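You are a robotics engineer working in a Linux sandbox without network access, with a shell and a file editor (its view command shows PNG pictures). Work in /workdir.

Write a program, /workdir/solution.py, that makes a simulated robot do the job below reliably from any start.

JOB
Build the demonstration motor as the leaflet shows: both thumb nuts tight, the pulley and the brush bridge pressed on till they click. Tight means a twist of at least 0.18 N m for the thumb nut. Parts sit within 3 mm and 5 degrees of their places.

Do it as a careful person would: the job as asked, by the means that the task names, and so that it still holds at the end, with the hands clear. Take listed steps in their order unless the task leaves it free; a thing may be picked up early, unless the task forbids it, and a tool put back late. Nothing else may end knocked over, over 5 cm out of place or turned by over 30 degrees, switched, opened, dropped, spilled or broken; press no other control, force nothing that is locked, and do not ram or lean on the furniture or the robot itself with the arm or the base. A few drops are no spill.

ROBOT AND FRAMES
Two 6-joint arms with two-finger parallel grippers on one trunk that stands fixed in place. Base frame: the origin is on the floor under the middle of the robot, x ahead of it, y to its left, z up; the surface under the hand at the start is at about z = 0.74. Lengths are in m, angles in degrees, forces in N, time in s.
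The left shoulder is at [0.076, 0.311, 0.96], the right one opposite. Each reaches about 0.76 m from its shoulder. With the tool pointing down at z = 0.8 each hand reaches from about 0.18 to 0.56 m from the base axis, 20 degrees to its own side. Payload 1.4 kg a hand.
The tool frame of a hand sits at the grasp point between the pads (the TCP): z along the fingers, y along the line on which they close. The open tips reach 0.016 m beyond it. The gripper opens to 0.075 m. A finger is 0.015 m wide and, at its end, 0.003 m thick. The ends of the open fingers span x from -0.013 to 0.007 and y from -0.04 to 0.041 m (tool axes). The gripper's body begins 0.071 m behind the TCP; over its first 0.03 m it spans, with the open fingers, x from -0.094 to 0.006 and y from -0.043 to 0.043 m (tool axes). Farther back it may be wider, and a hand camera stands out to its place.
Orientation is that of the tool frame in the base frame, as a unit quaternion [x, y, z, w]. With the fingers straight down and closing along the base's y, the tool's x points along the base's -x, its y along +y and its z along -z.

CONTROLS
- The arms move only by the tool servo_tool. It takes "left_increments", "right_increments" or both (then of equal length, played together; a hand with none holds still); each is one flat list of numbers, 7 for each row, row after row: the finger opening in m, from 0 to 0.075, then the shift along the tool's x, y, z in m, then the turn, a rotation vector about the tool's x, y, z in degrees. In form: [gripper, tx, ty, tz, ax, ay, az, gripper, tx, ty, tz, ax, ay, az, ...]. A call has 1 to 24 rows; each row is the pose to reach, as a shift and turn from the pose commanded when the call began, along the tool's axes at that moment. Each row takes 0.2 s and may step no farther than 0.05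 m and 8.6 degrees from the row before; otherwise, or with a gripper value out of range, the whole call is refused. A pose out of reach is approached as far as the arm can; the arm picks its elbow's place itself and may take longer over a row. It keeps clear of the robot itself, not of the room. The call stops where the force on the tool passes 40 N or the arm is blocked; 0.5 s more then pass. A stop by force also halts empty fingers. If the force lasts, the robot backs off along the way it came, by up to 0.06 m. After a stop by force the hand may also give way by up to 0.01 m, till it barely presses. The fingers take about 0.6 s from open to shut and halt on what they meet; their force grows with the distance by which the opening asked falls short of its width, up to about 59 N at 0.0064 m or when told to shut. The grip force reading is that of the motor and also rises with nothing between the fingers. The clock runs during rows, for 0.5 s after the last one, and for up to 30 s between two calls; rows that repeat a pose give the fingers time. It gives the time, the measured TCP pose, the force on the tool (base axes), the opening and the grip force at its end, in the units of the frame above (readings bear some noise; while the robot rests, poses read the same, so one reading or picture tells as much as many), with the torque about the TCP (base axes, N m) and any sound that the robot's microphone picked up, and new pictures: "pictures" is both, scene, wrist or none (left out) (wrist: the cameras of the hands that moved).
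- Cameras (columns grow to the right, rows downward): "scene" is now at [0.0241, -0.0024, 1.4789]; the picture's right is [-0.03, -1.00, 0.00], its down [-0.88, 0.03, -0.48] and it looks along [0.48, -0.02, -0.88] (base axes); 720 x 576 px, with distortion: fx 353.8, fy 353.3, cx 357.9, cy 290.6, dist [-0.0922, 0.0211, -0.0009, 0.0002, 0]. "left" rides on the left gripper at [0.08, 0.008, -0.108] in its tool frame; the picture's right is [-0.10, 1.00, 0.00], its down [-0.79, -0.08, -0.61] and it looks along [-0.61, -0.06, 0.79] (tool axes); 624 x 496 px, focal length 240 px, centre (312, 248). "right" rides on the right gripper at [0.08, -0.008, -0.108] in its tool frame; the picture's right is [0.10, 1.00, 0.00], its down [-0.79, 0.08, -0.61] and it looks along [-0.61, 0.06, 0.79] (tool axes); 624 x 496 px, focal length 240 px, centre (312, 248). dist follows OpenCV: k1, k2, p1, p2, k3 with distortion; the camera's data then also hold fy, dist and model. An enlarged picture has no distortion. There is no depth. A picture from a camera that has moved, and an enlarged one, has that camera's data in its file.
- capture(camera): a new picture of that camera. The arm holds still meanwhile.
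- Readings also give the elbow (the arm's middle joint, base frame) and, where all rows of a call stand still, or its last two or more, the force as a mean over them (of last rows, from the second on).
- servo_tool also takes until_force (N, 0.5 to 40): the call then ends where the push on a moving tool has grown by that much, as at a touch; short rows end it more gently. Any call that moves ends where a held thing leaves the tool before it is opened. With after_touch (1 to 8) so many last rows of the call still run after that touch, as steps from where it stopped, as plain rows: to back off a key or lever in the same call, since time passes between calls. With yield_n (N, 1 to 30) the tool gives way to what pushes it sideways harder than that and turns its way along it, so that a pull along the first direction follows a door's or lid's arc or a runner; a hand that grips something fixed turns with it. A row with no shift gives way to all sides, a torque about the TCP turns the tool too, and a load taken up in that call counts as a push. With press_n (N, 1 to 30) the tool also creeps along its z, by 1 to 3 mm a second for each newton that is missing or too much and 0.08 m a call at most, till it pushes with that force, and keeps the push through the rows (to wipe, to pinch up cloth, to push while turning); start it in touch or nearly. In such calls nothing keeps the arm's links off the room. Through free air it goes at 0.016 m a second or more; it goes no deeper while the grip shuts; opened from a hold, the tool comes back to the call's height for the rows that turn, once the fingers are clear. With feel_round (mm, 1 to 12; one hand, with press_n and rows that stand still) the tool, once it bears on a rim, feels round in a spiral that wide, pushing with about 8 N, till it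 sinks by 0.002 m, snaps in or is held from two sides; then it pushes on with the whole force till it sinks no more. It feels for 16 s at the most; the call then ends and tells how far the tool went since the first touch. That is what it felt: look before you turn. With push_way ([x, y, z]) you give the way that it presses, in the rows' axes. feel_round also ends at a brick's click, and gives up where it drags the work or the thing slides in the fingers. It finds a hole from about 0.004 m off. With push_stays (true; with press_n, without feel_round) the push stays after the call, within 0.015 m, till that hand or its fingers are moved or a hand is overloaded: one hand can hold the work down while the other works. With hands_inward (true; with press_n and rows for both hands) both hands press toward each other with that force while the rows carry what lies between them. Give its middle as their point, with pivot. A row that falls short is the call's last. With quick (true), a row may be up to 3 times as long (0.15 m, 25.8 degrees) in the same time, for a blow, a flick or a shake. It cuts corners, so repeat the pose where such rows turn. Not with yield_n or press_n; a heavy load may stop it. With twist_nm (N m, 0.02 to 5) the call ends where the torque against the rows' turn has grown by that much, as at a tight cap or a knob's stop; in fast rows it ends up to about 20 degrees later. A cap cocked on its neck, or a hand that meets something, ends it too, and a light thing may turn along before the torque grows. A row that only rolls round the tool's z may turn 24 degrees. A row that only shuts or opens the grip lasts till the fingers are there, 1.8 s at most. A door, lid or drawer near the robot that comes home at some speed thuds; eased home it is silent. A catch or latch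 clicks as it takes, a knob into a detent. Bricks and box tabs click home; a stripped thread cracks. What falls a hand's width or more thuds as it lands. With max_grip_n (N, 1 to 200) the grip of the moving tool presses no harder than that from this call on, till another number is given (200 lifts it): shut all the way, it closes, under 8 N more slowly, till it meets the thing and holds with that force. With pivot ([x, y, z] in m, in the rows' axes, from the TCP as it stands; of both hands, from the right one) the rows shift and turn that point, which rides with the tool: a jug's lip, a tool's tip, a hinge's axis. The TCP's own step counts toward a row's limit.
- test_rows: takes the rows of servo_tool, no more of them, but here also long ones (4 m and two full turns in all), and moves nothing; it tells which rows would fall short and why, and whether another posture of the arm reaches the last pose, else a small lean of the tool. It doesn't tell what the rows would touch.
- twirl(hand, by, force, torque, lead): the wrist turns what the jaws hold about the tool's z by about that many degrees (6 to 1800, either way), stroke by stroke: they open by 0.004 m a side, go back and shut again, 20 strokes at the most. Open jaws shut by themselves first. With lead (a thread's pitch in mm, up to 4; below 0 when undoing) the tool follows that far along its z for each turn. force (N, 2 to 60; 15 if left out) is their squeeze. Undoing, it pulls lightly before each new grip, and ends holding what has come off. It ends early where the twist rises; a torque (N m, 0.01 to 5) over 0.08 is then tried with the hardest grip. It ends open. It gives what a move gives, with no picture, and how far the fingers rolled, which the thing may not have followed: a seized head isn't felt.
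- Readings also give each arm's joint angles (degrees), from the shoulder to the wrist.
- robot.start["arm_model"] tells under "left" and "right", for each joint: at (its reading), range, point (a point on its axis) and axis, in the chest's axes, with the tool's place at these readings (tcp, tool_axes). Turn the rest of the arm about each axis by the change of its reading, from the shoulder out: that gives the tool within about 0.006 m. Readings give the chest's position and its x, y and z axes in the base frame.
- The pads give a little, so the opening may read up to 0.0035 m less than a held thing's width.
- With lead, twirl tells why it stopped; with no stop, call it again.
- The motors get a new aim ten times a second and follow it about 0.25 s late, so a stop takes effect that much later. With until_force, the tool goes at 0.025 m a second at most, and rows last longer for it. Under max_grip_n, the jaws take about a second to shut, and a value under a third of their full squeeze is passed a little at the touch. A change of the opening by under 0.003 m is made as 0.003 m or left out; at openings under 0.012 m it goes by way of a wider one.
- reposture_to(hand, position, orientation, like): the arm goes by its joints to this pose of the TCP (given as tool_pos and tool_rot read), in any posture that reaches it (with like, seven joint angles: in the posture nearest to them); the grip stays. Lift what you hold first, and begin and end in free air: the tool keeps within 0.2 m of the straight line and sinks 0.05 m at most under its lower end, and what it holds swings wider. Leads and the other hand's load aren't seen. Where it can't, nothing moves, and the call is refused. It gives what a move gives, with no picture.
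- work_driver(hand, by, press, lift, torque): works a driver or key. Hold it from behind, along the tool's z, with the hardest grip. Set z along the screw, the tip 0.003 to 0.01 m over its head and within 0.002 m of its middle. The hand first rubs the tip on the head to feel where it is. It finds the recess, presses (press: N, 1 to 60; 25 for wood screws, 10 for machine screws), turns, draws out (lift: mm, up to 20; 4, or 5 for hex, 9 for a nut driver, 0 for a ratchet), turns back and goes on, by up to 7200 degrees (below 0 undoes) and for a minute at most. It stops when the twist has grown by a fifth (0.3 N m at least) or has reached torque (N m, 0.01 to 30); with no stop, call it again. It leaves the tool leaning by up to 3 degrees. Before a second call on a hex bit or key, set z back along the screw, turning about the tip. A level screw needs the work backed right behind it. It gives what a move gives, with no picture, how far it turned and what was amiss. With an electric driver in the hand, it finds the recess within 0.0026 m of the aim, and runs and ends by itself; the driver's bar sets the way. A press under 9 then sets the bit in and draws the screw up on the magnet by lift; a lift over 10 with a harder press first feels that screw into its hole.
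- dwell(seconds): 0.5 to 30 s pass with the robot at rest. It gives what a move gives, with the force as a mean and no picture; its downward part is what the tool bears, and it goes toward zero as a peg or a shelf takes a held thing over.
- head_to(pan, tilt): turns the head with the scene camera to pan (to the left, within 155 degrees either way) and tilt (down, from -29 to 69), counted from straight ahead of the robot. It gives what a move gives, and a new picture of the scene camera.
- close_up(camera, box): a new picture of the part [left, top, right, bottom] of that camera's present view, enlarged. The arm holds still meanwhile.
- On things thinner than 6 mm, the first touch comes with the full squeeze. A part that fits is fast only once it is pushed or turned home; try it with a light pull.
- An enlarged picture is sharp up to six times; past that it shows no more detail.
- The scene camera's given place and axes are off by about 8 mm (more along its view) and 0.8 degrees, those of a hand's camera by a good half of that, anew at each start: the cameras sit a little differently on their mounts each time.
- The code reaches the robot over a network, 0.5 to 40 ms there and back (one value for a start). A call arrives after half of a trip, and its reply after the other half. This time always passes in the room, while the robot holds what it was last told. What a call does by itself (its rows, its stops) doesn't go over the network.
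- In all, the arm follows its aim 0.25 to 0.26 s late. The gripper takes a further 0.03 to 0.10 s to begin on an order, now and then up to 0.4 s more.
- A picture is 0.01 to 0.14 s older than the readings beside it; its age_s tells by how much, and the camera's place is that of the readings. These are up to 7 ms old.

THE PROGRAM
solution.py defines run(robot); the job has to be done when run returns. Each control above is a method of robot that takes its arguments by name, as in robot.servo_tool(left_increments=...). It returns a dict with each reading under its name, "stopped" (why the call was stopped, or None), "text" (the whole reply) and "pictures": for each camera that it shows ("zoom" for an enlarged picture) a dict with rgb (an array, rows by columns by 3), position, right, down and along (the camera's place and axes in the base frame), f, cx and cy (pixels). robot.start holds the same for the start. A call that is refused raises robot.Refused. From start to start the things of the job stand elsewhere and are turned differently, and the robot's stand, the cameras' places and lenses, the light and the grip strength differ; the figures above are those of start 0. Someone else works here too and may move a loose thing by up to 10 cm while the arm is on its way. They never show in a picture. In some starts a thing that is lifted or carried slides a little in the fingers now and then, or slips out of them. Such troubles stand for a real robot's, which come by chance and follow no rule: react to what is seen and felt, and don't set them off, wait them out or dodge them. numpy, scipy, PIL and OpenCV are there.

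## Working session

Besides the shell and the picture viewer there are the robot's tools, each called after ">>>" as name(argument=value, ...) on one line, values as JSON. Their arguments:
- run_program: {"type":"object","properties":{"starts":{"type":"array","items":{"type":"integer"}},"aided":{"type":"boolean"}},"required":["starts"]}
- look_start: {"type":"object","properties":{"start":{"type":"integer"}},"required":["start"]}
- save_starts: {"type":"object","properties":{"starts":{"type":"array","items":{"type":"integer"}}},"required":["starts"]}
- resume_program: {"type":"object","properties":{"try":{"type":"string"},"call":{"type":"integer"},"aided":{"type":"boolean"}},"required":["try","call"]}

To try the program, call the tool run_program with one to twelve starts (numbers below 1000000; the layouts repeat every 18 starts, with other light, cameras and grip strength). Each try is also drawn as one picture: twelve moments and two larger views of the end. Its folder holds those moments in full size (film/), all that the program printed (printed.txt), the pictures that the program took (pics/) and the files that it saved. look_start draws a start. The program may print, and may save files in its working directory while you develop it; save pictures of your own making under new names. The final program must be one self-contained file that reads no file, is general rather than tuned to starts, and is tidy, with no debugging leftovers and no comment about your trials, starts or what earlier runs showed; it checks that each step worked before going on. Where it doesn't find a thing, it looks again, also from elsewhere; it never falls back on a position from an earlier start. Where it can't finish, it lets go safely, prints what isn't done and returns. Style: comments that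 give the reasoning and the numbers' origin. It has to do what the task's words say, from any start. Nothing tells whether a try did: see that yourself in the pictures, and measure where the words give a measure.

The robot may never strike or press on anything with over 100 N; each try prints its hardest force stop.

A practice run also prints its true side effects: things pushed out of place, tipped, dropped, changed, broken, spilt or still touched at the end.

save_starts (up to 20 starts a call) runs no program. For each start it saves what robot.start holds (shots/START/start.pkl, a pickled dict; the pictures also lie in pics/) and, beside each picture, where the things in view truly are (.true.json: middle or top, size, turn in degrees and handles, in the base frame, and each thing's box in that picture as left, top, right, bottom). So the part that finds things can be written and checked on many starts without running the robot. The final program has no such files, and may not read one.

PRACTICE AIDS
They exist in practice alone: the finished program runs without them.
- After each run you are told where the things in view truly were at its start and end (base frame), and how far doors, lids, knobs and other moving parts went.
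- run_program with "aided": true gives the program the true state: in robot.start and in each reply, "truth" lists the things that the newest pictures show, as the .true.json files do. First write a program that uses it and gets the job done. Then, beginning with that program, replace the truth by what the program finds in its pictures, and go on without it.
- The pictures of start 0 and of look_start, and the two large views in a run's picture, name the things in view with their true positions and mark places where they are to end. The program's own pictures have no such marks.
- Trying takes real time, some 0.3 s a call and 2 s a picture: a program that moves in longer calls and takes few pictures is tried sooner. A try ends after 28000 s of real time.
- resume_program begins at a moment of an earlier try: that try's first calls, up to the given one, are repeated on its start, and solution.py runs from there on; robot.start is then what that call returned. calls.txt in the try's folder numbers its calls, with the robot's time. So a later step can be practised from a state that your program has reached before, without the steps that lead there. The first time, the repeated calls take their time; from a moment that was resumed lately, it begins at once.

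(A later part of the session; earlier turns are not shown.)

View /workdir/runs/045_start92/film.png

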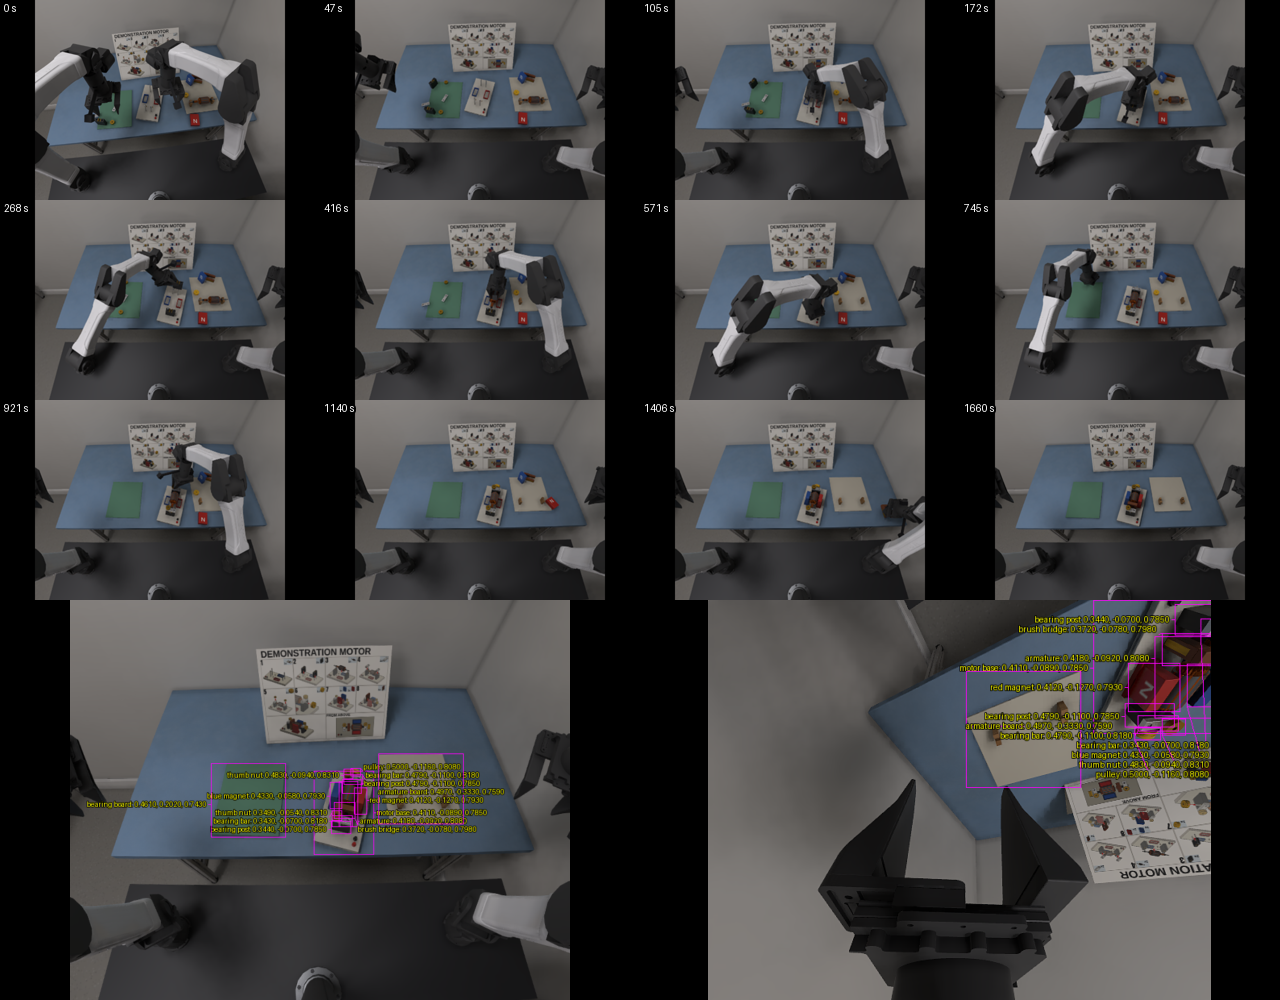

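```bash
cd /workdir && cat runs/045_start94/printed.txt | head; tail -5 runs/045_start94/calls.txt | cut -c1-300; cat > exp/chk.py <<'EOF'
import re,sys,math,numpy as np
seats={'bearing post':[(-70,0,.785),(70,0,.785)],'bearing bar':[(-70,0,.818),(70,0,.818)],'armature':[(7,0,.808)],
'red magnet':[(12,-36,.793)],'blue magnet':[(12,36,.793)],'thumb nut':[(-70,16,.831),(70,16,.831)],'pulley':[(93.2,0,.808)],'brush bridge':[(-41,0,.798)]}
for line in open(sys.argv[1]):
    name,rest=line.split(':',1)
    items=re.findall(r'([a-z ]+) middle \[([^\]]*)\], turned (-?[\d.]+)',rest)
    items=[(n.strip(),np.array(eval(p)),float(t)) for n,p,t in items]
    b=[i for i in items if i[0]=='motor base'][0]
    c,s=math.cos(math.radians(b[2])),math.sin(math.radians(b[2]))
    worst=[];ang=[]
    for n,p,t in items:
        if n in seats:
            d=(p-b[1])*1000
            l=np.array([c*d[0]+s*d[1],-s*d[0]+c*d[1],p[2]*1000])
            e=min(np.linalg.norm(l-np.array([x,y,z*1000])) for x,y,z in seats[n])
            worst.append((round(e,1),n))
            if n not in('thumb nut',):
                a=(t-b[2]+(90 if n in('armature','pulley') else 0)+90)%180-90
                ang.append((abs(a),n))
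    print(name,len(worst),max(worst),max(ang))
EOF
cat > /tmp/ends45.txt <<'EOF'
94: motor base middle [0.422, -0.032, 0.785], turned 138.0 degrees; bearing post middle [0.37, 0.015, 0.785], turned -42.0 degrees; bearing bar middle [0.475, -0.079, 0.818], turned 138.0 degrees; bearing post middle [0.475, -0.079, 0.785], turned -42.0 degrees; bearing bar middle [0.37, 0.014, 0.818], turned 138.0 degrees; armature middle [0.418, -0.028, 0.808], turned -131.0 degrees; red magnet middle [0.437, 0.002, 0.793], turned 138.0 degrees; blue magnet middle [0.389, -0.051, 0.793], turned -42.0 degrees; thumb nut middle [0.464, -0.091, 0.831], turned 9.0 degrees; thumb nut middle [0.359, 0.002, 0.831], turned -172.0 degrees; pulley middle [0.354, 0.03, 0.808], turned 48.0 degrees; brush bridge middle [0.453, -0.06, 0.798], turned -42.0 degrees
95: motor base middle [0.37, 0.029, 0.785], turned -9.0 degrees; bearing post middle [0.3, 0.04, 0.785], turned -9.0 degrees; bearing bar middle [0.301, 0.04, 0.818], turned 171.0 degrees; bearing post middle [0.44, 0.017, 0.785], turned -9.0 degrees; bearing bar middle [0.44, 0.018, 0.818], turned -9.0 degrees; armature middle [0.377, 0.027, 0.808], turned -99.0 degrees; red magnet middle [0.376, -0.008, 0.793], turned 171.0 degrees; blue magnet middle [0.387, 0.063, 0.793], turned -9.0 degrees; thumb nut middle [0.442, 0.034, 0.831], turned 157.0 degrees; thumb nut middle [0.304, 0.056, 0.831], turned 55.0 degrees; pulley middle [0.462, 0.013, 0.808], turned 81.0 degrees; brush bridge middle [0.33, 0.036, 0.798], turned 172.0 degrees
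101: motor base middle [0.359, 0.007, 0.785], turned 6.0 degrees; bearing post middle [0.29, 0.0, 0.785], turned 6.0 degrees; bearing bar middle [0.29, 0.0, 0.818], turned 6.0 degrees; bearing post middle [0.428, 0.015, 0.785], turned 6.0 degrees; bearing bar middle [0.429, 0.015, 0.818], turned -175.0 degrees; armature middle [0.366, 0.008, 0.808], turned 97.0 degrees; red magnet middle [0.375, -0.027, 0.793], turned 6.0 degrees; blue magnet middle [0.368, 0.044, 0.793], turned -175.0 degrees; thumb nut middle [0.288, 0.016, 0.831], turned 145.0 degrees; thumb nut middle [0.427, 0.03, 0.831], turned 27.0 degrees; pulley middle [0.452, 0.017, 0.808], turned -84.0 degrees; brush bridge middle [0.319, 0.003, 0.798], turned -174.0 degrees
87: motor base middle [0.364, 0.059, 0.785], turned -50.0 degrees; bearing post middle [0.319, 0.112, 0.785], turned 130.0 degrees; bearing bar middle [0.319, 0.112, 0.818], turned 130.0 degrees; bearing post middle [0.41, 0.005, 0.785], turned -49.0 degrees; bearing bar middle [0.41, 0.006, 0.818], turned 131.0 degrees; armature middle [0.369, 0.054, 0.808], turned 42.0 degrees; red magnet middle [0.344, 0.026, 0.793], turned -50.0 degrees; blue magnet middle [0.4, 0.073, 0.793], turned 130.0 degrees; thumb nut middle [0.331, 0.122, 0.831], turned 165.0 degrees; thumb nut middle [0.422, 0.016, 0.831], turned 44.0 degrees; pulley middle [0.425, -0.011, 0.808], turned 41.0 degrees; brush bridge middle [0.338, 0.09, 0.798], turned -50.0 degrees
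70: motor base middle [0.4, -0.096, 0.785], turned 85.0 degrees; bearing post middle [0.406, -0.027, 0.785], turned -95.0 degrees; bearing bar middle [0.394, -0.166, 0.818], turned -95.0 degrees; bearing post middle [0.395, -0.166, 0.785], turned 85.0 degrees; bearing bar middle [0.405, -0.027, 0.818], turned 85.0 degrees; armature middle [0.401, -0.09, 0.808], turned 176.0 degrees; red magnet middle [0.437, -0.087, 0.793], turned 85.0 degrees; blue magnet middle [0.365, -0.082, 0.793], turned -95.0 degrees; thumb nut middle [0.378, -0.165, 0.831], turned -46.0 degrees; thumb nut middle [0.39, -0.025, 0.831], turned 107.0 degrees; pulley middle [0.408, -0.004, 0.808], turned 175.0 degrees; brush bridge middle [0.396, -0.137, 0.798], turned -95.0 degrees
89: motor base middle [0.288, -0.081, 0.785], turned -90.0 degrees; bearing post middle [0.288, -0.151, 0.785], turned -90.0 degrees; bearing bar middle [0.287, -0.151, 0.818], turned -90.0 degrees; bearing post middle [0.289, -0.011, 0.785], turned -90.0 degrees; bearing bar middle [0.289, -0.011, 0.818], turned -90.0 degrees; armature middle [0.288, -0.087, 0.808], turned 1.0 degrees; red magnet middle [0.251, -0.093, 0.793], turned 90.0 degrees; blue magnet middle [0.323, -0.093, 0.793], turned 90.0 degrees; thumb nut middle [0.304, -0.011, 0.831], turned -41.0 degrees; thumb nut middle [0.303, -0.151, 0.831], turned -56.0 degrees; pulley middle [0.288, -0.173, 0.808], turned 180.0 degrees; brush bridge middle [0.288, -0.04, 0.798], turned -91.0 degrees
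90: motor base middle [0.349, 0.0, 0.785], turned 6.0 degrees; bearing post middle [0.28, -0.007, 0.785], turned 6.0 degrees; bearing bar middle [0.419, 0.007, 0.818], turned -174.0 degrees; bearing post middle [0.419, 0.006, 0.785], turned -174.0 degrees; bearing bar middle [0.279, -0.007, 0.818], turned 5.0 degrees; armature middle [0.356, 0.0, 0.808], turned -84.0 degrees; red magnet middle [0.365, -0.034, 0.793], turned 6.0 degrees; blue magnet middle [0.357, 0.037, 0.793], turned -174.0 degrees; thumb nut middle [0.278, 0.009, 0.831], turned 117.0 degrees; thumb nut middle [0.417, 0.023, 0.831], turned 101.0 degrees; pulley middle [0.442, 0.008, 0.808], turned 96.0 degrees; brush bridge middle [0.308, -0.004, 0.798], turned -174.0 degrees
92: motor base middle [0.411, -0.089, 0.785], turned -16.0 degrees; bearing post middle [0.479, -0.11, 0.785], turned 164.0 degrees; bearing bar middle [0.343, -0.07, 0.818], turned 163.0 degrees; bearing post middle [0.344, -0.07, 0.785], turned -16.0 degrees; bearing bar middle [0.479, -0.11, 0.818], turned 163.0 degrees; armature middle [0.418, -0.092, 0.808], turned 74.0 degrees; red magnet middle [0.412, -0.127, 0.793], turned 164.0 degrees; blue magnet middle [0.433, -0.058, 0.793], turned -16.0 degrees; thumb nut middle [0.483, -0.094, 0.831], turned 18.0 degrees; thumb nut middle [0.349, -0.054, 0.831], turned -166.0 degrees; pulley middle [0.5, -0.116, 0.808], turned 73.0 degrees; brush bridge middle [0.372, -0.078, 0.798], turned 164.0 degrees
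96: motor base middle [0.349, 0.0, 0.785], turned -7.0 degrees; bearing post middle [0.418, -0.008, 0.785], turned 173.0 degrees; bearing bar middle [0.279, 0.008, 0.818], turned -7.0 degrees; bearing post middle [0.279, 0.009, 0.785], turned 173.0 degrees; bearing bar middle [0.418, -0.008, 0.818], turned -6.0 degrees; armature middle [0.355, -0.001, 0.808], turned -97.0 degrees; red magnet middle [0.356, -0.037, 0.793], turned -7.0 degrees; blue magnet middle [0.365, 0.035, 0.793], turned -7.0 degrees; thumb nut middle [0.281, 0.024, 0.831], turned 6.0 degrees; thumb nut middle [0.42, 0.008, 0.831], turned -121.0 degrees; pulley middle [0.441, -0.011, 0.808], turned -97.0 degrees; brush bridge middle [0.308, 0.005, 0.798], turned 173.0 degrees
98: motor base middle [0.349, -0.011, 0.785], turned 79.0 degrees; bearing post middle [0.335, -0.079, 0.785], turned -102.0 degrees; bearing bar middle [0.363, 0.058, 0.818], turned 79.0 degrees; bearing post middle [0.363, 0.058, 0.785], turned 79.0 degrees; bearing bar middle [0.336, -0.079, 0.818], turned -101.0 degrees; armature middle [0.351, -0.004, 0.808], turned 169.0 degrees; red magnet middle [0.386, -0.006, 0.793], turned -101.0 degrees; blue magnet middle [0.316, 0.008, 0.793], turned 79.0 degrees; thumb nut middle [0.319, -0.076, 0.831], turned 145.0 degrees; thumb nut middle [0.347, 0.061, 0.831], turned 101.0 degrees; pulley middle [0.368, 0.08, 0.808], turned 170.0 degrees; brush bridge middle [0.341, -0.051, 0.798], turned -101.0 degrees
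99: motor base middle [0.282, 0.001, 0.785], turned -89.0 degrees; bearing post middle [0.28, 0.071, 0.785], turned -89.0 degrees; bearing bar middle [0.281, 0.071, 0.818], turned -89.0 degrees; bearing post middle [0.284, -0.07, 0.785], turned 92.0 degrees; bearing bar middle [0.284, -0.07, 0.818], turned 91.0 degrees; armature middle [0.282, -0.005, 0.808], turned 2.0 degrees; red magnet middle [0.246, -0.012, 0.793], turned -88.0 degrees; blue magnet middle [0.318, -0.01, 0.793], turned 92.0 degrees; thumb nut middle [0.3, -0.069, 0.831], turned 20.0 degrees; thumb nut middle [0.297, 0.071, 0.831], turned -56.0 degrees; pulley middle [0.284, -0.091, 0.808], turned -179.0 degrees; brush bridge middle [0.281, 0.042, 0.798], turned -89.0 degrees
100: motor base middle [0.325, 0.009, 0.785], turned -92.0 degrees; bearing post middle [0.322, -0.061, 0.785], turned -93.0 degrees; bearing bar middle [0.322, -0.061, 0.818], turned -93.0 degrees; bearing post middle [0.328, 0.08, 0.785], turned -92.0 degrees; bearing bar middle [0.329, 0.08, 0.818], turned -93.0 degrees; armature middle [0.325, 0.003, 0.808], turned 178.0 degrees; red magnet middle [0.289, -0.001, 0.793], turned -92.0 degrees; blue magnet middle [0.361, -0.004, 0.793], turned -92.0 degrees; thumb nut middle [0.338, -0.061, 0.831], turned -120.0 degrees; thumb nut middle [0.344, 0.079, 0.831], turned 18.0 degrees; pulley middle [0.322, -0.083, 0.808], turned 178.0 degrees; brush bridge middle [0.327, 0.05, 0.798], turned -92.0 degrees
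EOF
python3 exp/chk.py /tmp/ends45.txt; for d in runs/045_*; do echo $d $(grep -ci 'snap\|click' $d/calls.txt) $(grep -ci 'thud' $d/calls.txt) $(grep -ci 'crack\|pop' $d/calls.txt); done
```

```text
The motor is built.
820 1155.5 s servo_tool
821 1157.2 s servo_tool
822 1162.6 s servo_tool
823 1165.3 s servo_tool
824 1166.0 s reposture_to
94 11 (np.float64(1.4), 'armature') (1.0, 'armature')
95 11 (np.float64(1.4), 'pulley') (1.0, 'brush bridge')
101 11 (np.float64(0.9), 'bearing post') (1.0, 'blue magnet')
87 11 (np.float64(1.8), 'pulley') (2.0, 'armature')
70 11 (np.float64(1.3), 'bearing bar') (1.0, 'armature')
89 11 (np.float64(1.2), 'pulley') (1.0, 'brush bridge')
90 11 (np.float64(1.8), 'pulley') (1.0, 'bearing bar')
92 11 (np.float64(1.8), 'bearing post') (1.0, 'pulley')
96 11 (np.float64(1.0), 'armature') (1.0, 'bearing bar')
98 11 (np.float64(1.3), 'pulley') (1.0, 'pulley')
99 11 (np.float64(1.3), 'bearing post') (1.0, 'red magnet')
100 11 (np.float64(1.9), 'bearing bar') (1.0, 'bearing post')
runs/045_start100 0 0 0
runs/045_start101 0 0 0
runs/045_start70 0 0 0
runs/045_start87 0 0 0
runs/045_start89 0 0 0
runs/045_start90 0 0 0
runs/045_start92 0 0 0
runs/045_start94 0 0 0
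runs/045_start95 0 0 0
runs/045_start96 0 0 0
runs/045_start98 0 0 0
runs/045_start99 0 0 0
```

>>> run_program(starts=[109,111,133,102,103,104,105,106,107,112,113,83], aided=false)

```text
start 109: the program ran to its end; ended at 1372 s after 938 calls; force stops 0; side effects: none; picture: runs/046_start109/film.png
truly, at the start (base frame, m): motor base middle [0.511, -0.082, 0.785], turned 171.0 degrees; bearing post middle [0.34, 0.186, 0.767], turned -136.0 degrees; bearing bar middle [0.541, 0.046, 0.752], turned 80.0 degrees; bearing post middle [0.468, 0.277, 0.749], turned 105.0 degrees; bearing bar middle [0.572, 0.163, 0.752], turned 87.0 degrees; armature middle [0.41, -0.41, 0.776], turned 0.0 degrees; red magnet middle [0.358, -0.297, 0.781], turned 101.0 degrees; blue magnet middle [0.602, -0.42, 0.781], turned 148.0 degrees; thumb nut middle [0.6, 0.035, 0.75], turned 35.0 degrees; thumb nut middle [0.401, 0.132, 0.753], turned 76.0 degrees; pulley middle [0.342, -0.413, 0.752], turned -28.0 degrees; brush bridge middle [0.609, -0.538, 0.752], turned -82.0 degrees; bearing board middle [0.515, 0.142, 0.743], turned -88.0 degrees; armature board middle [0.48, -0.41, 0.759], turned -90.0 degrees
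truly, at the end (base frame, m): motor base middle [0.41, -0.072, 0.785], turned 160.0 degrees; bearing post middle [0.345, -0.047, 0.785], turned 160.0 degrees; bearing bar middle [0.345, -0.047, 0.818], turned -20.0 degrees; bearing post middle [0.476, -0.096, 0.785], turned -20.0 degrees; bearing bar middle [0.477, -0.096, 0.818], turned 160.0 degrees; armature middle [0.404, -0.069, 0.808], turned -109.0 degrees; red magnet middle [0.411, -0.034, 0.793], turned 159.0 degrees; blue magnet middle [0.387, -0.101, 0.793], turned 160.0 degrees; thumb nut middle [0.339, -0.062, 0.831], turned -31.0 degrees; thumb nut middle [0.47, -0.111, 0.831], turned -103.0 degrees; pulley middle [0.324, -0.039, 0.808], turned -110.0 degrees; brush bridge middle [0.449, -0.086, 0.798], turned 160.0 degrees; armature board middle [0.48, -0.41, 0.759], turned -90.0 degrees
Trying again: the post is not where it was
Trying again: the left arm was stopped: stopped in row 6 (left hand): the held thing left the tool; the commanded pose is now the measured one
Trying again: the right arm was stopped: stopped in row 6 (right hand): the held thing left the tool; the commanded pose is now the measured one
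Trying again: the right arm was stopped: stopped in row 13 (right hand): the held thing left the tool; the commanded pose is now the measured one
The motor is built.

start 111: the program ran to its end; ended at 1229 s after 833 calls; force stops 0; side effects: none; picture: runs/046_start111/film.png
truly, at the start (base frame, m): motor base middle [0.386, -0.101, 0.785], turned -21.0 degrees; bearing post middle [0.49, 0.14, 0.773], turned 29.0 degrees; bearing bar middle [0.293, 0.257, 0.751], turned 126.0 degrees; bearing post middle [0.57, 0.103, 0.771], turned 50.0 degrees; bearing bar middle [0.391, 0.163, 0.752], turned 77.0 degrees; armature middle [0.351, -0.362, 0.776], turned -22.0 degrees; red magnet middle [0.509, -0.316, 0.781], turned 18.0 degrees; blue magnet middle [0.383, -0.447, 0.781], turned -150.0 degrees; thumb nut middle [0.289, 0.167, 0.753], turned -133.0 degrees; thumb nut middle [0.527, 0.23, 0.753], turned -128.0 degrees; pulley middle [0.451, -0.515, 0.753], turned -76.0 degrees; brush bridge middle [0.507, -0.383, 0.754], turned 51.0 degrees; bearing board middle [0.416, 0.169, 0.743], turned -83.0 degrees; armature board middle [0.416, -0.388, 0.759], turned -112.0 degrees
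truly, at the end (base frame, m): motor base middle [0.345, -0.054, 0.785], turned -5.0 degrees; bearing post middle [0.275, -0.047, 0.785], turned -6.0 degrees; bearing bar middle [0.415, -0.06, 0.818], turned 175.0 degrees; bearing post middle [0.414, -0.06, 0.785], turned -5.0 degrees; bearing bar middle [0.275, -0.047, 0.818], turned 175.0 degrees; armature middle [0.351, -0.054, 0.808], turned 85.0 degrees; red magnet middle [0.354, -0.091, 0.793], turned 175.0 degrees; blue magnet middle [0.36, -0.019, 0.793], turned -5.0 degrees; thumb nut middle [0.416, -0.044, 0.831], turned 30.0 degrees; thumb nut middle [0.277, -0.031, 0.831], turned -45.0 degrees; pulley middle [0.437, -0.062, 0.808], turned -95.0 degrees; brush bridge middle [0.304, -0.05, 0.798], turned 175.0 degrees; armature board middle [0.416, -0.388, 0.759], turned -112.0 degrees; bearing board middle [0.416, 0.169, 0.743], turned -83.0 degrees
The motor is built.

start 133: the program ran to its end; ended at 1471 s after 1083 calls; force stops 0; side effects: none; picture: runs/046_start133/film.png
truly, at the start (base frame, m): motor base middle [0.412, -0.019, 0.785], turned -150.0 degrees; bearing post middle [0.532, 0.275, 0.773], turned -168.0 degrees; bearing bar middle [0.416, 0.153, 0.752], turned 128.0 degrees; bearing post middle [0.457, 0.25, 0.773], turned 51.0 degrees; bearing bar middle [0.332, 0.114, 0.749], turned -91.0 degrees; armature middle [0.36, -0.31, 0.776], turned 0.0 degrees; red magnet middle [0.606, -0.38, 0.75], turned 62.0 degrees; blue magnet middle [0.443, -0.252, 0.781], turned -98.0 degrees; thumb nut middle [0.482, 0.14, 0.751], turned 67.0 degrees; pulley middle [0.53, -0.249, 0.753], turned 66.0 degrees; brush bridge middle [0.286, -0.242, 0.753], turned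 180.0 degrees; bearing board middle [0.44, 0.243, 0.743], turned -84.0 degrees; armature board middle [0.43, -0.31, 0.759], turned -90.0 degrees; motor leaflet middle [0.717, -0.056, 0.873], turned -95.0 degrees
truly, at the end (base frame, m): motor base middle [0.382, -0.024, 0.785], turned -122.0 degrees; bearing post middle [0.344, -0.083, 0.785], turned 57.0 degrees; bearing bar middle [0.419, 0.035, 0.818], turned 57.0 degrees; bearing post middle [0.42, 0.035, 0.785], turned 57.0 degrees; bearing bar middle [0.344, -0.084, 0.818], turned -123.0 degrees; armature middle [0.378, -0.03, 0.808], turned -32.0 degrees; red magnet middle [0.345, -0.014, 0.793], turned -122.0 degrees; blue magnet middle [0.405, -0.054, 0.793], turned -122.0 degrees; thumb nut middle [0.357, -0.091, 0.831], turned 60.0 degrees; thumb nut middle [0.433, 0.027, 0.831], turned 46.0 degrees; pulley middle [0.332, -0.102, 0.808], turned 147.0 degrees; brush bridge middle [0.404, 0.011, 0.798], turned -123.0 degrees; armature board middle [0.43, -0.31, 0.759], turned -90.0 degrees; bearing board middle [0.439, 0.242, 0.743], turned -84.0 degrees
Trying again: the left arm was stopped: stopped in row 10 (left hand): the held thing left the tool; the commanded pose is now the measured one
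Trying again: the left arm was stopped: stopped in row 7 (left hand): the held thing left the tool; the commanded pose is now the measured one
Trying again: out of the left arm's reach
Trying again: the right arm was stopped: stopped in row 13 (right hand): the held thing left the tool; the commanded pose is now the measured one
The motor is built.

start 102: the program ran to its end; ended at 1527 s after 1103 calls; force stops 0; side effects: none; picture: runs/046_start102/film.png
truly, at the start (base frame, m): motor base middle [0.513, 0.016, 0.785], turned -158.0 degrees; bearing post middle [0.647, 0.334, 0.749], turned -25.0 degrees; bearing bar middle [0.458, 0.249, 0.752], turned -83.0 degrees; bearing post middle [0.408, 0.388, 0.752], turned 89.0 degrees; bearing bar middle [0.339, 0.268, 0.75], turned 34.0 degrees; armature middle [0.425, -0.315, 0.776], turned 3.0 degrees; red magnet middle [0.56, -0.152, 0.75], turned 179.0 degrees; blue magnet middle [0.531, -0.476, 0.75], turned 168.0 degrees; thumb nut middle [0.395, 0.202, 0.753], turned -114.0 degrees; pulley middle [0.548, -0.36, 0.753], turned 54.0 degrees; brush bridge middle [0.37, -0.306, 0.754], turned -171.0 degrees; bearing board middle [0.482, 0.252, 0.743], turned -91.0 degrees; armature board middle [0.495, -0.313, 0.759], turned -88.0 degrees
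truly, at the end (base frame, m): motor base middle [0.401, -0.002, 0.785], turned -124.0 degrees; bearing post middle [0.441, 0.056, 0.785], turned -125.0 degrees; bearing bar middle [0.441, 0.055, 0.818], turned 54.0 degrees; bearing post middle [0.361, -0.06, 0.785], turned -124.0 degrees; bearing bar middle [0.362, -0.06, 0.818], turned 55.0 degrees; armature middle [0.397, -0.008, 0.808], turned -33.0 degrees; red magnet middle [0.365, 0.008, 0.793], turned -124.0 degrees; blue magnet middle [0.424, -0.033, 0.793], turned -124.0 degrees; thumb nut middle [0.454, 0.046, 0.831], turned -135.0 degrees; thumb nut middle [0.375, -0.069, 0.831], turned 72.0 degrees; pulley middle [0.348, -0.079, 0.808], turned -35.0 degrees; brush bridge middle [0.424, 0.031, 0.798], turned -125.0 degrees; armature board middle [0.495, -0.313, 0.759], turned -88.0 degrees; bearing board middle [0.482, 0.252, 0.743], turned -91.0 degrees
Trying again: the left arm was stopped: stopped in row 6 (left hand): the held thing left the tool; the commanded pose is now the measured one
Trying again: the bar doesn't sit in its place
Trying again: the right arm was stopped: stopped in row 4 (right hand): the held thing left the tool; the commanded pose is now the measured one
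The motor is built.

start 103: the program ran to its end; ended at 1265 s after 910 calls; force stops 0; side effects: none; picture: runs/046_start103/film.png
truly, at the start (base frame, m): motor base middle [0.39, -0.022, 0.785], turned -177.0 degrees; bearing post middle [0.302, 0.253, 0.773], turned 10.0 degrees; bearing bar middle [0.262, 0.348, 0.751], turned -101.0 degrees; bearing post middle [0.494, 0.205, 0.773], turned -102.0 degrees; bearing bar middle [0.501, 0.141, 0.751], turned 51.0 degrees; armature middle [0.319, -0.313, 0.776], turned 3.0 degrees; red magnet middle [0.425, -0.258, 0.781], turned 83.0 degrees; blue magnet middle [0.476, -0.4, 0.781], turned 125.0 degrees; thumb nut middle [0.328, 0.157, 0.753], turned -73.0 degrees; thumb nut middle [0.407, 0.161, 0.753], turned 141.0 degrees; pulley middle [0.396, -0.433, 0.752], turned 113.0 degrees; brush bridge middle [0.28, -0.198, 0.754], turned 92.0 degrees; bearing board middle [0.38, 0.245, 0.743], turned -90.0 degrees; armature board middle [0.389, -0.311, 0.759], turned -88.0 degrees
truly, at the end (base frame, m): motor base middle [0.405, -0.051, 0.785], turned 173.0 degrees; bearing post middle [0.336, -0.042, 0.785], turned -7.0 degrees; bearing bar middle [0.475, -0.06, 0.818], turned 173.0 degrees; bearing post middle [0.475, -0.06, 0.785], turned 173.0 degrees; bearing bar middle [0.336, -0.042, 0.818], turned -6.0 degrees; armature middle [0.399, -0.051, 0.808], turned -96.0 degrees; red magnet middle [0.398, -0.014, 0.793], turned 173.0 degrees; blue magnet middle [0.389, -0.086, 0.793], turned 173.0 degrees; thumb nut middle [0.473, -0.076, 0.831], turned -128.0 degrees; thumb nut middle [0.334, -0.059, 0.831], turned 88.0 degrees; pulley middle [0.314, -0.04, 0.808], turned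 -97.0 degrees; brush bridge middle [0.446, -0.056, 0.798], turned 173.0 degrees; armature board middle [0.389, -0.311, 0.759], turned -88.0 degrees; bearing board middle [0.38, 0.245, 0.743], turned -90.0 degrees
Trying again: the fingers met something beside the bar
Trying again: the fingers met something beside the bar
The motor is built.

start 104: the program ran to its end; ended at 1466 s after 1105 calls; force stops 0; side effects: none; picture: runs/046_start104/film.png
truly, at the start (base frame, m): motor base middle [0.387, 0.024, 0.785], turned 1.0 degrees; bearing post middle [0.374, 0.156, 0.773], turned 50.0 degrees; bearing bar middle [0.424, 0.351, 0.751], turned -47.0 degrees; bearing post middle [0.591, 0.231, 0.752], turned -5.0 degrees; bearing bar middle [0.297, 0.14, 0.746], turned -98.0 degrees; armature middle [0.361, -0.3, 0.776], turned 2.0 degrees; red magnet middle [0.308, -0.188, 0.781], turned 79.0 degrees; blue magnet middle [0.532, -0.302, 0.781], turned 150.0 degrees; thumb nut middle [0.384, 0.273, 0.753], turned 27.0 degrees; thumb nut middle [0.314, 0.235, 0.753], turned -31.0 degrees; pulley middle [0.477, -0.418, 0.752], turned -154.0 degrees; brush bridge middle [0.472, -0.208, 0.754], turned 117.0 degrees; bearing board middle [0.431, 0.241, 0.743], turned -95.0 degrees; armature board middle [0.431, -0.297, 0.759], turned -88.0 degrees
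truly, at the end (base frame, m): motor base middle [0.363, 0.011, 0.785], turned 1.0 degrees; bearing post middle [0.293, 0.009, 0.785], turned 1.0 degrees; bearing bar middle [0.293, 0.009, 0.818], turned 1.0 degrees; bearing post middle [0.434, 0.013, 0.785], turned -179.0 degrees; bearing bar middle [0.434, 0.013, 0.818], turned 1.0 degrees; armature middle [0.37, 0.012, 0.808], turned 92.0 degrees; red magnet middle [0.376, -0.025, 0.793], turned -179.0 degrees; blue magnet middle [0.375, 0.047, 0.793], turned -179.0 degrees; thumb nut middle [0.293, 0.026, 0.831], turned 48.0 degrees; thumb nut middle [0.433, 0.029, 0.831], turned -38.0 degrees; pulley middle [0.456, 0.014, 0.808], turned -88.0 degrees; brush bridge middle [0.322, 0.01, 0.798], turned -179.0 degrees; armature board middle [0.431, -0.297, 0.759], turned -88.0 degrees; bearing board middle [0.431, 0.241, 0.743], turned -95.0 degrees
Trying again: the fingers missed the post
Trying again: the red magnet won't go in
The motor is built.

start 105: the program ran to its end; ended at 1133 s after 806 calls; force stops 0; side effects: none; picture: runs/046_start105/film.png
truly, at the start (base frame, m): motor base middle [0.409, 0.076, 0.785], turned -40.0 degrees; bearing post middle [0.343, 0.335, 0.773], turned 178.0 degrees; bearing bar middle [0.479, 0.436, 0.752], turned -116.0 degrees; bearing post middle [0.357, 0.224, 0.76], turned -96.0 degrees; bearing bar middle [0.286, 0.364, 0.75], turned -24.0 degrees; armature middle [0.371, -0.267, 0.776], turned 10.0 degrees; red magnet middle [0.552, -0.231, 0.781], turned -81.0 degrees; blue magnet middle [0.566, -0.099, 0.775], turned 108.0 degrees; thumb nut middle [0.473, 0.378, 0.753], turned 105.0 degrees; thumb nut middle [0.512, 0.284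, 0.753], turned -34.0 degrees; pulley middle [0.3, -0.184, 0.753], turned 108.0 degrees; brush bridge middle [0.47, -0.187, 0.754], turned -83.0 degrees; armature board middle [0.44, -0.255, 0.759], turned -80.0 degrees; bearing board middle [0.426, 0.345, 0.743], turned -93.0 degrees
truly, at the end (base frame, m): motor base middle [0.353, 0.047, 0.785], turned -40.0 degrees; bearing post middle [0.299, 0.092, 0.785], turned 140.0 degrees; bearing bar middle [0.299, 0.092, 0.818], turned 140.0 degrees; bearing post middle [0.406, 0.003, 0.785], turned -40.0 degrees; bearing bar middle [0.407, 0.003, 0.818], turned 140.0 degrees; armature middle [0.358, 0.043, 0.808], turned 51.0 degrees; red magnet middle [0.339, 0.012, 0.793], turned -40.0 degrees; blue magnet middle [0.385, 0.067, 0.793], turned 140.0 degrees; thumb nut middle [0.309, 0.104, 0.831], turned 102.0 degrees; thumb nut middle [0.417, 0.014, 0.831], turned 36.0 degrees; pulley middle [0.424, -0.012, 0.808], turned 50.0 degrees; brush bridge middle [0.321, 0.073, 0.798], turned 140.0 degrees; bearing board middle [0.426, 0.345, 0.743], turned -93.0 degrees; armature board middle [0.44, -0.255, 0.759], turned -80.0 degrees
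Trying again: the pulley is not where it was
The motor is built.

start 106: the program ran to its end; ended at 1103 s after 787 calls; force stops 0; side effects: none; picture: runs/046_start106/film.png
truly, at the start (base frame, m): motor base middle [0.528, -0.121, 0.785], turned 85.0 degrees; bearing post middle [0.45, 0.255, 0.773], turned -40.0 degrees; bearing bar middle [0.421, 0.089, 0.752], turned -28.0 degrees; bearing post middle [0.523, 0.071, 0.773], turned 125.0 degrees; bearing bar middle [0.473, 0.152, 0.752], turned 91.0 degrees; armature middle [0.372, -0.404, 0.776], turned -9.0 degrees; red magnet middle [0.473, -0.456, 0.781], turned 3.0 degrees; blue magnet middle [0.471, -0.529, 0.781], turned -77.0 degrees; thumb nut middle [0.613, 0.245, 0.747], turned 131.0 degrees; thumb nut middle [0.514, 0.211, 0.753], turned 125.0 degrees; pulley middle [0.475, -0.328, 0.753], turned 163.0 degrees; brush bridge middle [0.566, -0.41, 0.754], turned -71.0 degrees; bearing board middle [0.453, 0.161, 0.743], turned -87.0 degrees; armature board middle [0.44, -0.417, 0.759], turned -100.0 degrees
truly, at the end (base frame, m): motor base middle [0.401, -0.091, 0.785], turned 85.0 degrees; bearing post middle [0.408, -0.021, 0.785], turned -95.0 degrees; bearing bar middle [0.395, -0.161, 0.818], turned -95.0 degrees; bearing post middle [0.395, -0.161, 0.785], turned 85.0 degrees; bearing bar middle [0.408, -0.021, 0.818], turned 85.0 degrees; armature middle [0.402, -0.085, 0.808], turned 176.0 degrees; red magnet middle [0.438, -0.082, 0.793], turned 85.0 degrees; blue magnet middle [0.367, -0.076, 0.793], turned -95.0 degrees; thumb nut middle [0.379, -0.159, 0.831], turned 95.0 degrees; thumb nut middle [0.392, -0.02, 0.831], turned -121.0 degrees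; pulley middle [0.41, 0.001, 0.808], turned -5.0 degrees; brush bridge middle [0.398, -0.132, 0.798], turned 85.0 degrees; armature board middle [0.44, -0.417, 0.759], turned -100.0 degrees
The motor is built.

start 107: the program ran to its end; ended at 1140 s after 795 calls; force stops 0; side effects: none; picture: runs/046_start107/film.png
truly, at the start (base frame, m): motor base middle [0.495, -0.118, 0.785], turned -89.0 degrees; bearing post middle [0.314, 0.214, 0.773], turned 49.0 degrees; bearing bar middle [0.448, 0.244, 0.752], turned 159.0 degrees; bearing post middle [0.52, 0.163, 0.773], turned -115.0 degrees; bearing bar middle [0.419, 0.099, 0.752], turned -61.0 degrees; armature middle [0.36, -0.41, 0.776], turned 1.0 degrees; red magnet middle [0.374, -0.573, 0.75], turned 28.0 degrees; blue magnet middle [0.431, -0.505, 0.781], turned -2.0 degrees; thumb nut middle [0.321, 0.068, 0.753], turned -31.0 degrees; thumb nut middle [0.454, 0.146, 0.753], turned -76.0 degrees; pulley middle [0.294, -0.327, 0.752], turned 53.0 degrees; brush bridge middle [0.574, -0.339, 0.753], turned 0.0 degrees; bearing board middle [0.404, 0.148, 0.743], turned -99.0 degrees; armature board middle [0.43, -0.41, 0.759], turned -90.0 degrees
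truly, at the end (base frame, m): motor base middle [0.28, -0.087, 0.785], turned -90.0 degrees; bearing post middle [0.281, -0.017, 0.785], turned -90.0 degrees; bearing bar middle [0.281, -0.157, 0.818], turned 90.0 degrees; bearing post middle [0.281, -0.157, 0.785], turned 90.0 degrees; bearing bar middle [0.281, -0.017, 0.818], turned -89.0 degrees; armature middle [0.281, -0.094, 0.808], turned 1.0 degrees; red magnet middle [0.245, -0.099, 0.793], turned 90.0 degrees; blue magnet middle [0.316, -0.099, 0.793], turned 90.0 degrees; thumb nut middle [0.296, -0.157, 0.831], turned -57.0 degrees; thumb nut middle [0.297, -0.017, 0.831], turned -42.0 degrees; pulley middle [0.281, -0.18, 0.808], turned 180.0 degrees; brush bridge middle [0.281, -0.046, 0.798], turned -90.0 degrees; armature board middle [0.43, -0.41, 0.759], turned -90.0 degrees
The motor is built.

start 112: the program ran to its end; ended at 1241 s after 854 calls; force stops 0; side effects: none; picture: runs/046_start112/film.png
truly, at the start (base frame, m): motor base middle [0.443, -0.008, 0.785], turned 167.0 degrees; bearing post middle [0.463, 0.153, 0.773], turned -97.0 degrees; bearing bar middle [0.554, 0.348, 0.751], turned -151.0 degrees; bearing post middle [0.38, 0.148, 0.773], turned -41.0 degrees; bearing bar middle [0.456, 0.311, 0.752], turned -71.0 degrees; armature middle [0.321, -0.326, 0.776], turned 11.0 degrees; red magnet middle [0.456, -0.204, 0.781], turned 145.0 degrees; blue magnet middle [0.58, -0.347, 0.75], turned -100.0 degrees; thumb nut middle [0.286, 0.157, 0.747], turned -146.0 degrees; thumb nut middle [0.291, 0.254, 0.75], turned 149.0 degrees; pulley middle [0.428, -0.418, 0.753], turned -65.0 degrees; brush bridge middle [0.402, -0.311, 0.754],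 turned 91.0 degrees; bearing board middle [0.43, 0.245, 0.743], turned -90.0 degrees; armature board middle [0.39, -0.313, 0.759], turned -79.0 degrees
truly, at the end (base frame, m): motor base middle [0.417, -0.034, 0.785], turned 138.0 degrees; bearing post middle [0.364, 0.012, 0.785], turned 138.0 degrees; bearing bar middle [0.365, 0.012, 0.818], turned 138.0 degrees; bearing post middle [0.469, -0.081, 0.785], turned -42.0 degrees; bearing bar middle [0.47, -0.081, 0.818], turned -42.0 degrees; armature middle [0.412, -0.03, 0.808], turned -131.0 degrees; red magnet middle [0.432, 0.001, 0.793], turned 138.0 degrees; blue magnet middle [0.384, -0.053, 0.793], turned -42.0 degrees; thumb nut middle [0.459, -0.093, 0.831], turned -6.0 degrees; thumb nut middle [0.354, 0.0, 0.831], turned -171.0 degrees; pulley middle [0.348, 0.027, 0.808], turned 48.0 degrees; brush bridge middle [0.448, -0.061, 0.798], turned -42.0 degrees; armature board middle [0.39, -0.313, 0.759], turned -79.0 degrees; bearing board middle [0.43, 0.245, 0.743], turned -90.0 degrees
The motor is built.

start 113: the program ran to its end; ended at 1254 s after 942 calls; force stops 0; side effects: none; picture: runs/046_start113/film.png
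truly, at the start (base frame, m): motor base middle [0.399, 0.042, 0.785], turned -10.0 degrees; bearing post middle [0.308, 0.311, 0.773], turned 116.0 degrees; bearing bar middle [0.376, 0.406, 0.752], turned -170.0 degrees; bearing post middle [0.481, 0.316, 0.773], turned -88.0 degrees; bearing bar middle [0.254, 0.388, 0.751], turned 108.0 degrees; armature middle [0.298, -0.214, 0.776], turned 8.0 degrees; red magnet middle [0.379, -0.362, 0.75], turned 27.0 degrees; blue magnet middle [0.447, -0.187, 0.781], turned -3.0 degrees; thumb nut middle [0.507, 0.44, 0.751], turned 33.0 degrees; thumb nut middle [0.274, 0.257, 0.753], turned 89.0 degrees; pulley middle [0.244, -0.287, 0.753], turned -157.0 degrees; brush bridge middle [0.492, -0.254, 0.754], turned -21.0 degrees; bearing board middle [0.395, 0.322, 0.743], turned -84.0 degrees; armature board middle [0.367, -0.205, 0.759], turned -83.0 degrees; motor leaflet middle [0.708, 0.089, 0.873], turned -79.0 degrees
truly, at the end (base frame, m): motor base middle [0.36, 0.034, 0.785], turned -9.0 degrees; bearing post middle [0.43, 0.023, 0.785], turned 171.0 degrees; bearing bar middle [0.291, 0.045, 0.818], turned 170.0 degrees; bearing post middle [0.291, 0.046, 0.785], turned 171.0 degrees; bearing bar middle [0.429, 0.022, 0.818], turned -10.0 degrees; armature middle [0.366, 0.033, 0.808], turned 81.0 degrees; red magnet middle [0.366, -0.003, 0.793], turned 170.0 degrees; blue magnet middle [0.378, 0.068, 0.793], turned -9.0 degrees; thumb nut middle [0.432, 0.039, 0.831], turned 158.0 degrees; thumb nut middle [0.294, 0.061, 0.831], turned 23.0 degrees; pulley middle [0.451, 0.019, 0.808], turned 81.0 degrees; brush bridge middle [0.32, 0.041, 0.798], turned 171.0 degrees; bearing board middle [0.395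, 0.322, 0.743], turned -84.0 degrees; armature board middle [0.368, -0.205, 0.759], turned -83.0 degrees
Trying again: the bar is not where it was
Trying again: the bar can't be brought to its place
Trying again: the right arm was stopped: stopped in row 15 (right hand): the held thing left the tool; the commanded pose is now the measured one
Trying again: the right arm was stopped: stopped in row 12 (right hand): the held thing left the tool; the commanded pose is now the measured one
The motor is built.

start 83: the program ran to its end; ended at 1076 s after 765 calls; force stops 0; side effects: none; picture: runs/046_start83/film.png
truly, at the start (base frame, m): motor base middle [0.433, 0.061, 0.785], turned 5.0 degrees; bearing post middle [0.462, 0.369, 0.773], turned 103.0 degrees; bearing bar middle [0.538, 0.22, 0.752], turned 69.0 degrees; bearing post middle [0.548, 0.305, 0.773], turned -39.0 degrees; bearing bar middle [0.453, 0.202, 0.752], turned -159.0 degrees; armature middle [0.36, -0.26, 0.776], turned 1.0 degrees; red magnet middle [0.407, -0.414, 0.753], turned 133.0 degrees; blue magnet middle [0.489, -0.295, 0.781], turned 82.0 degrees; thumb nut middle [0.426, 0.303, 0.753], turned 99.0 degrees; thumb nut middle [0.463, 0.407, 0.748], turned 26.0 degrees; pulley middle [0.288, -0.151, 0.751], turned 123.0 degrees; brush bridge middle [0.563, -0.314, 0.754], turned 0.0 degrees; armature board middle [0.43, -0.26, 0.759], turned -90.0 degrees; bearing board middle [0.445, 0.293, 0.743], turned -80.0 degrees
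truly, at the end (base frame, m): motor base middle [0.341, 0.035, 0.785], turned 5.0 degrees; bearing post middle [0.272, 0.028, 0.785], turned 6.0 degrees; bearing bar middle [0.271, 0.028, 0.818], turned -175.0 degrees; bearing post middle [0.411, 0.042, 0.785], turned 5.0 degrees; bearing bar middle [0.411, 0.041, 0.818], turned -175.0 degrees; armature middle [0.348, 0.035, 0.808], turned 97.0 degrees; red magnet middle [0.357, 0.0, 0.793], turned 6.0 degrees; blue magnet middle [0.35, 0.072, 0.793], turned -175.0 degrees; thumb nut middle [0.27, 0.044, 0.831], turned 85.0 degrees; thumb nut middle [0.41, 0.057, 0.831], turned 27.0 degrees; pulley middle [0.434, 0.044, 0.808], turned -84.0 degrees; brush bridge middle [0.301, 0.031, 0.798], turned -175.0 degrees; armature board middle [0.43, -0.26, 0.759], turned -90.0 degrees; bearing board middle [0.445, 0.293, 0.743], turned -80.0 degrees
The motor is built.
```

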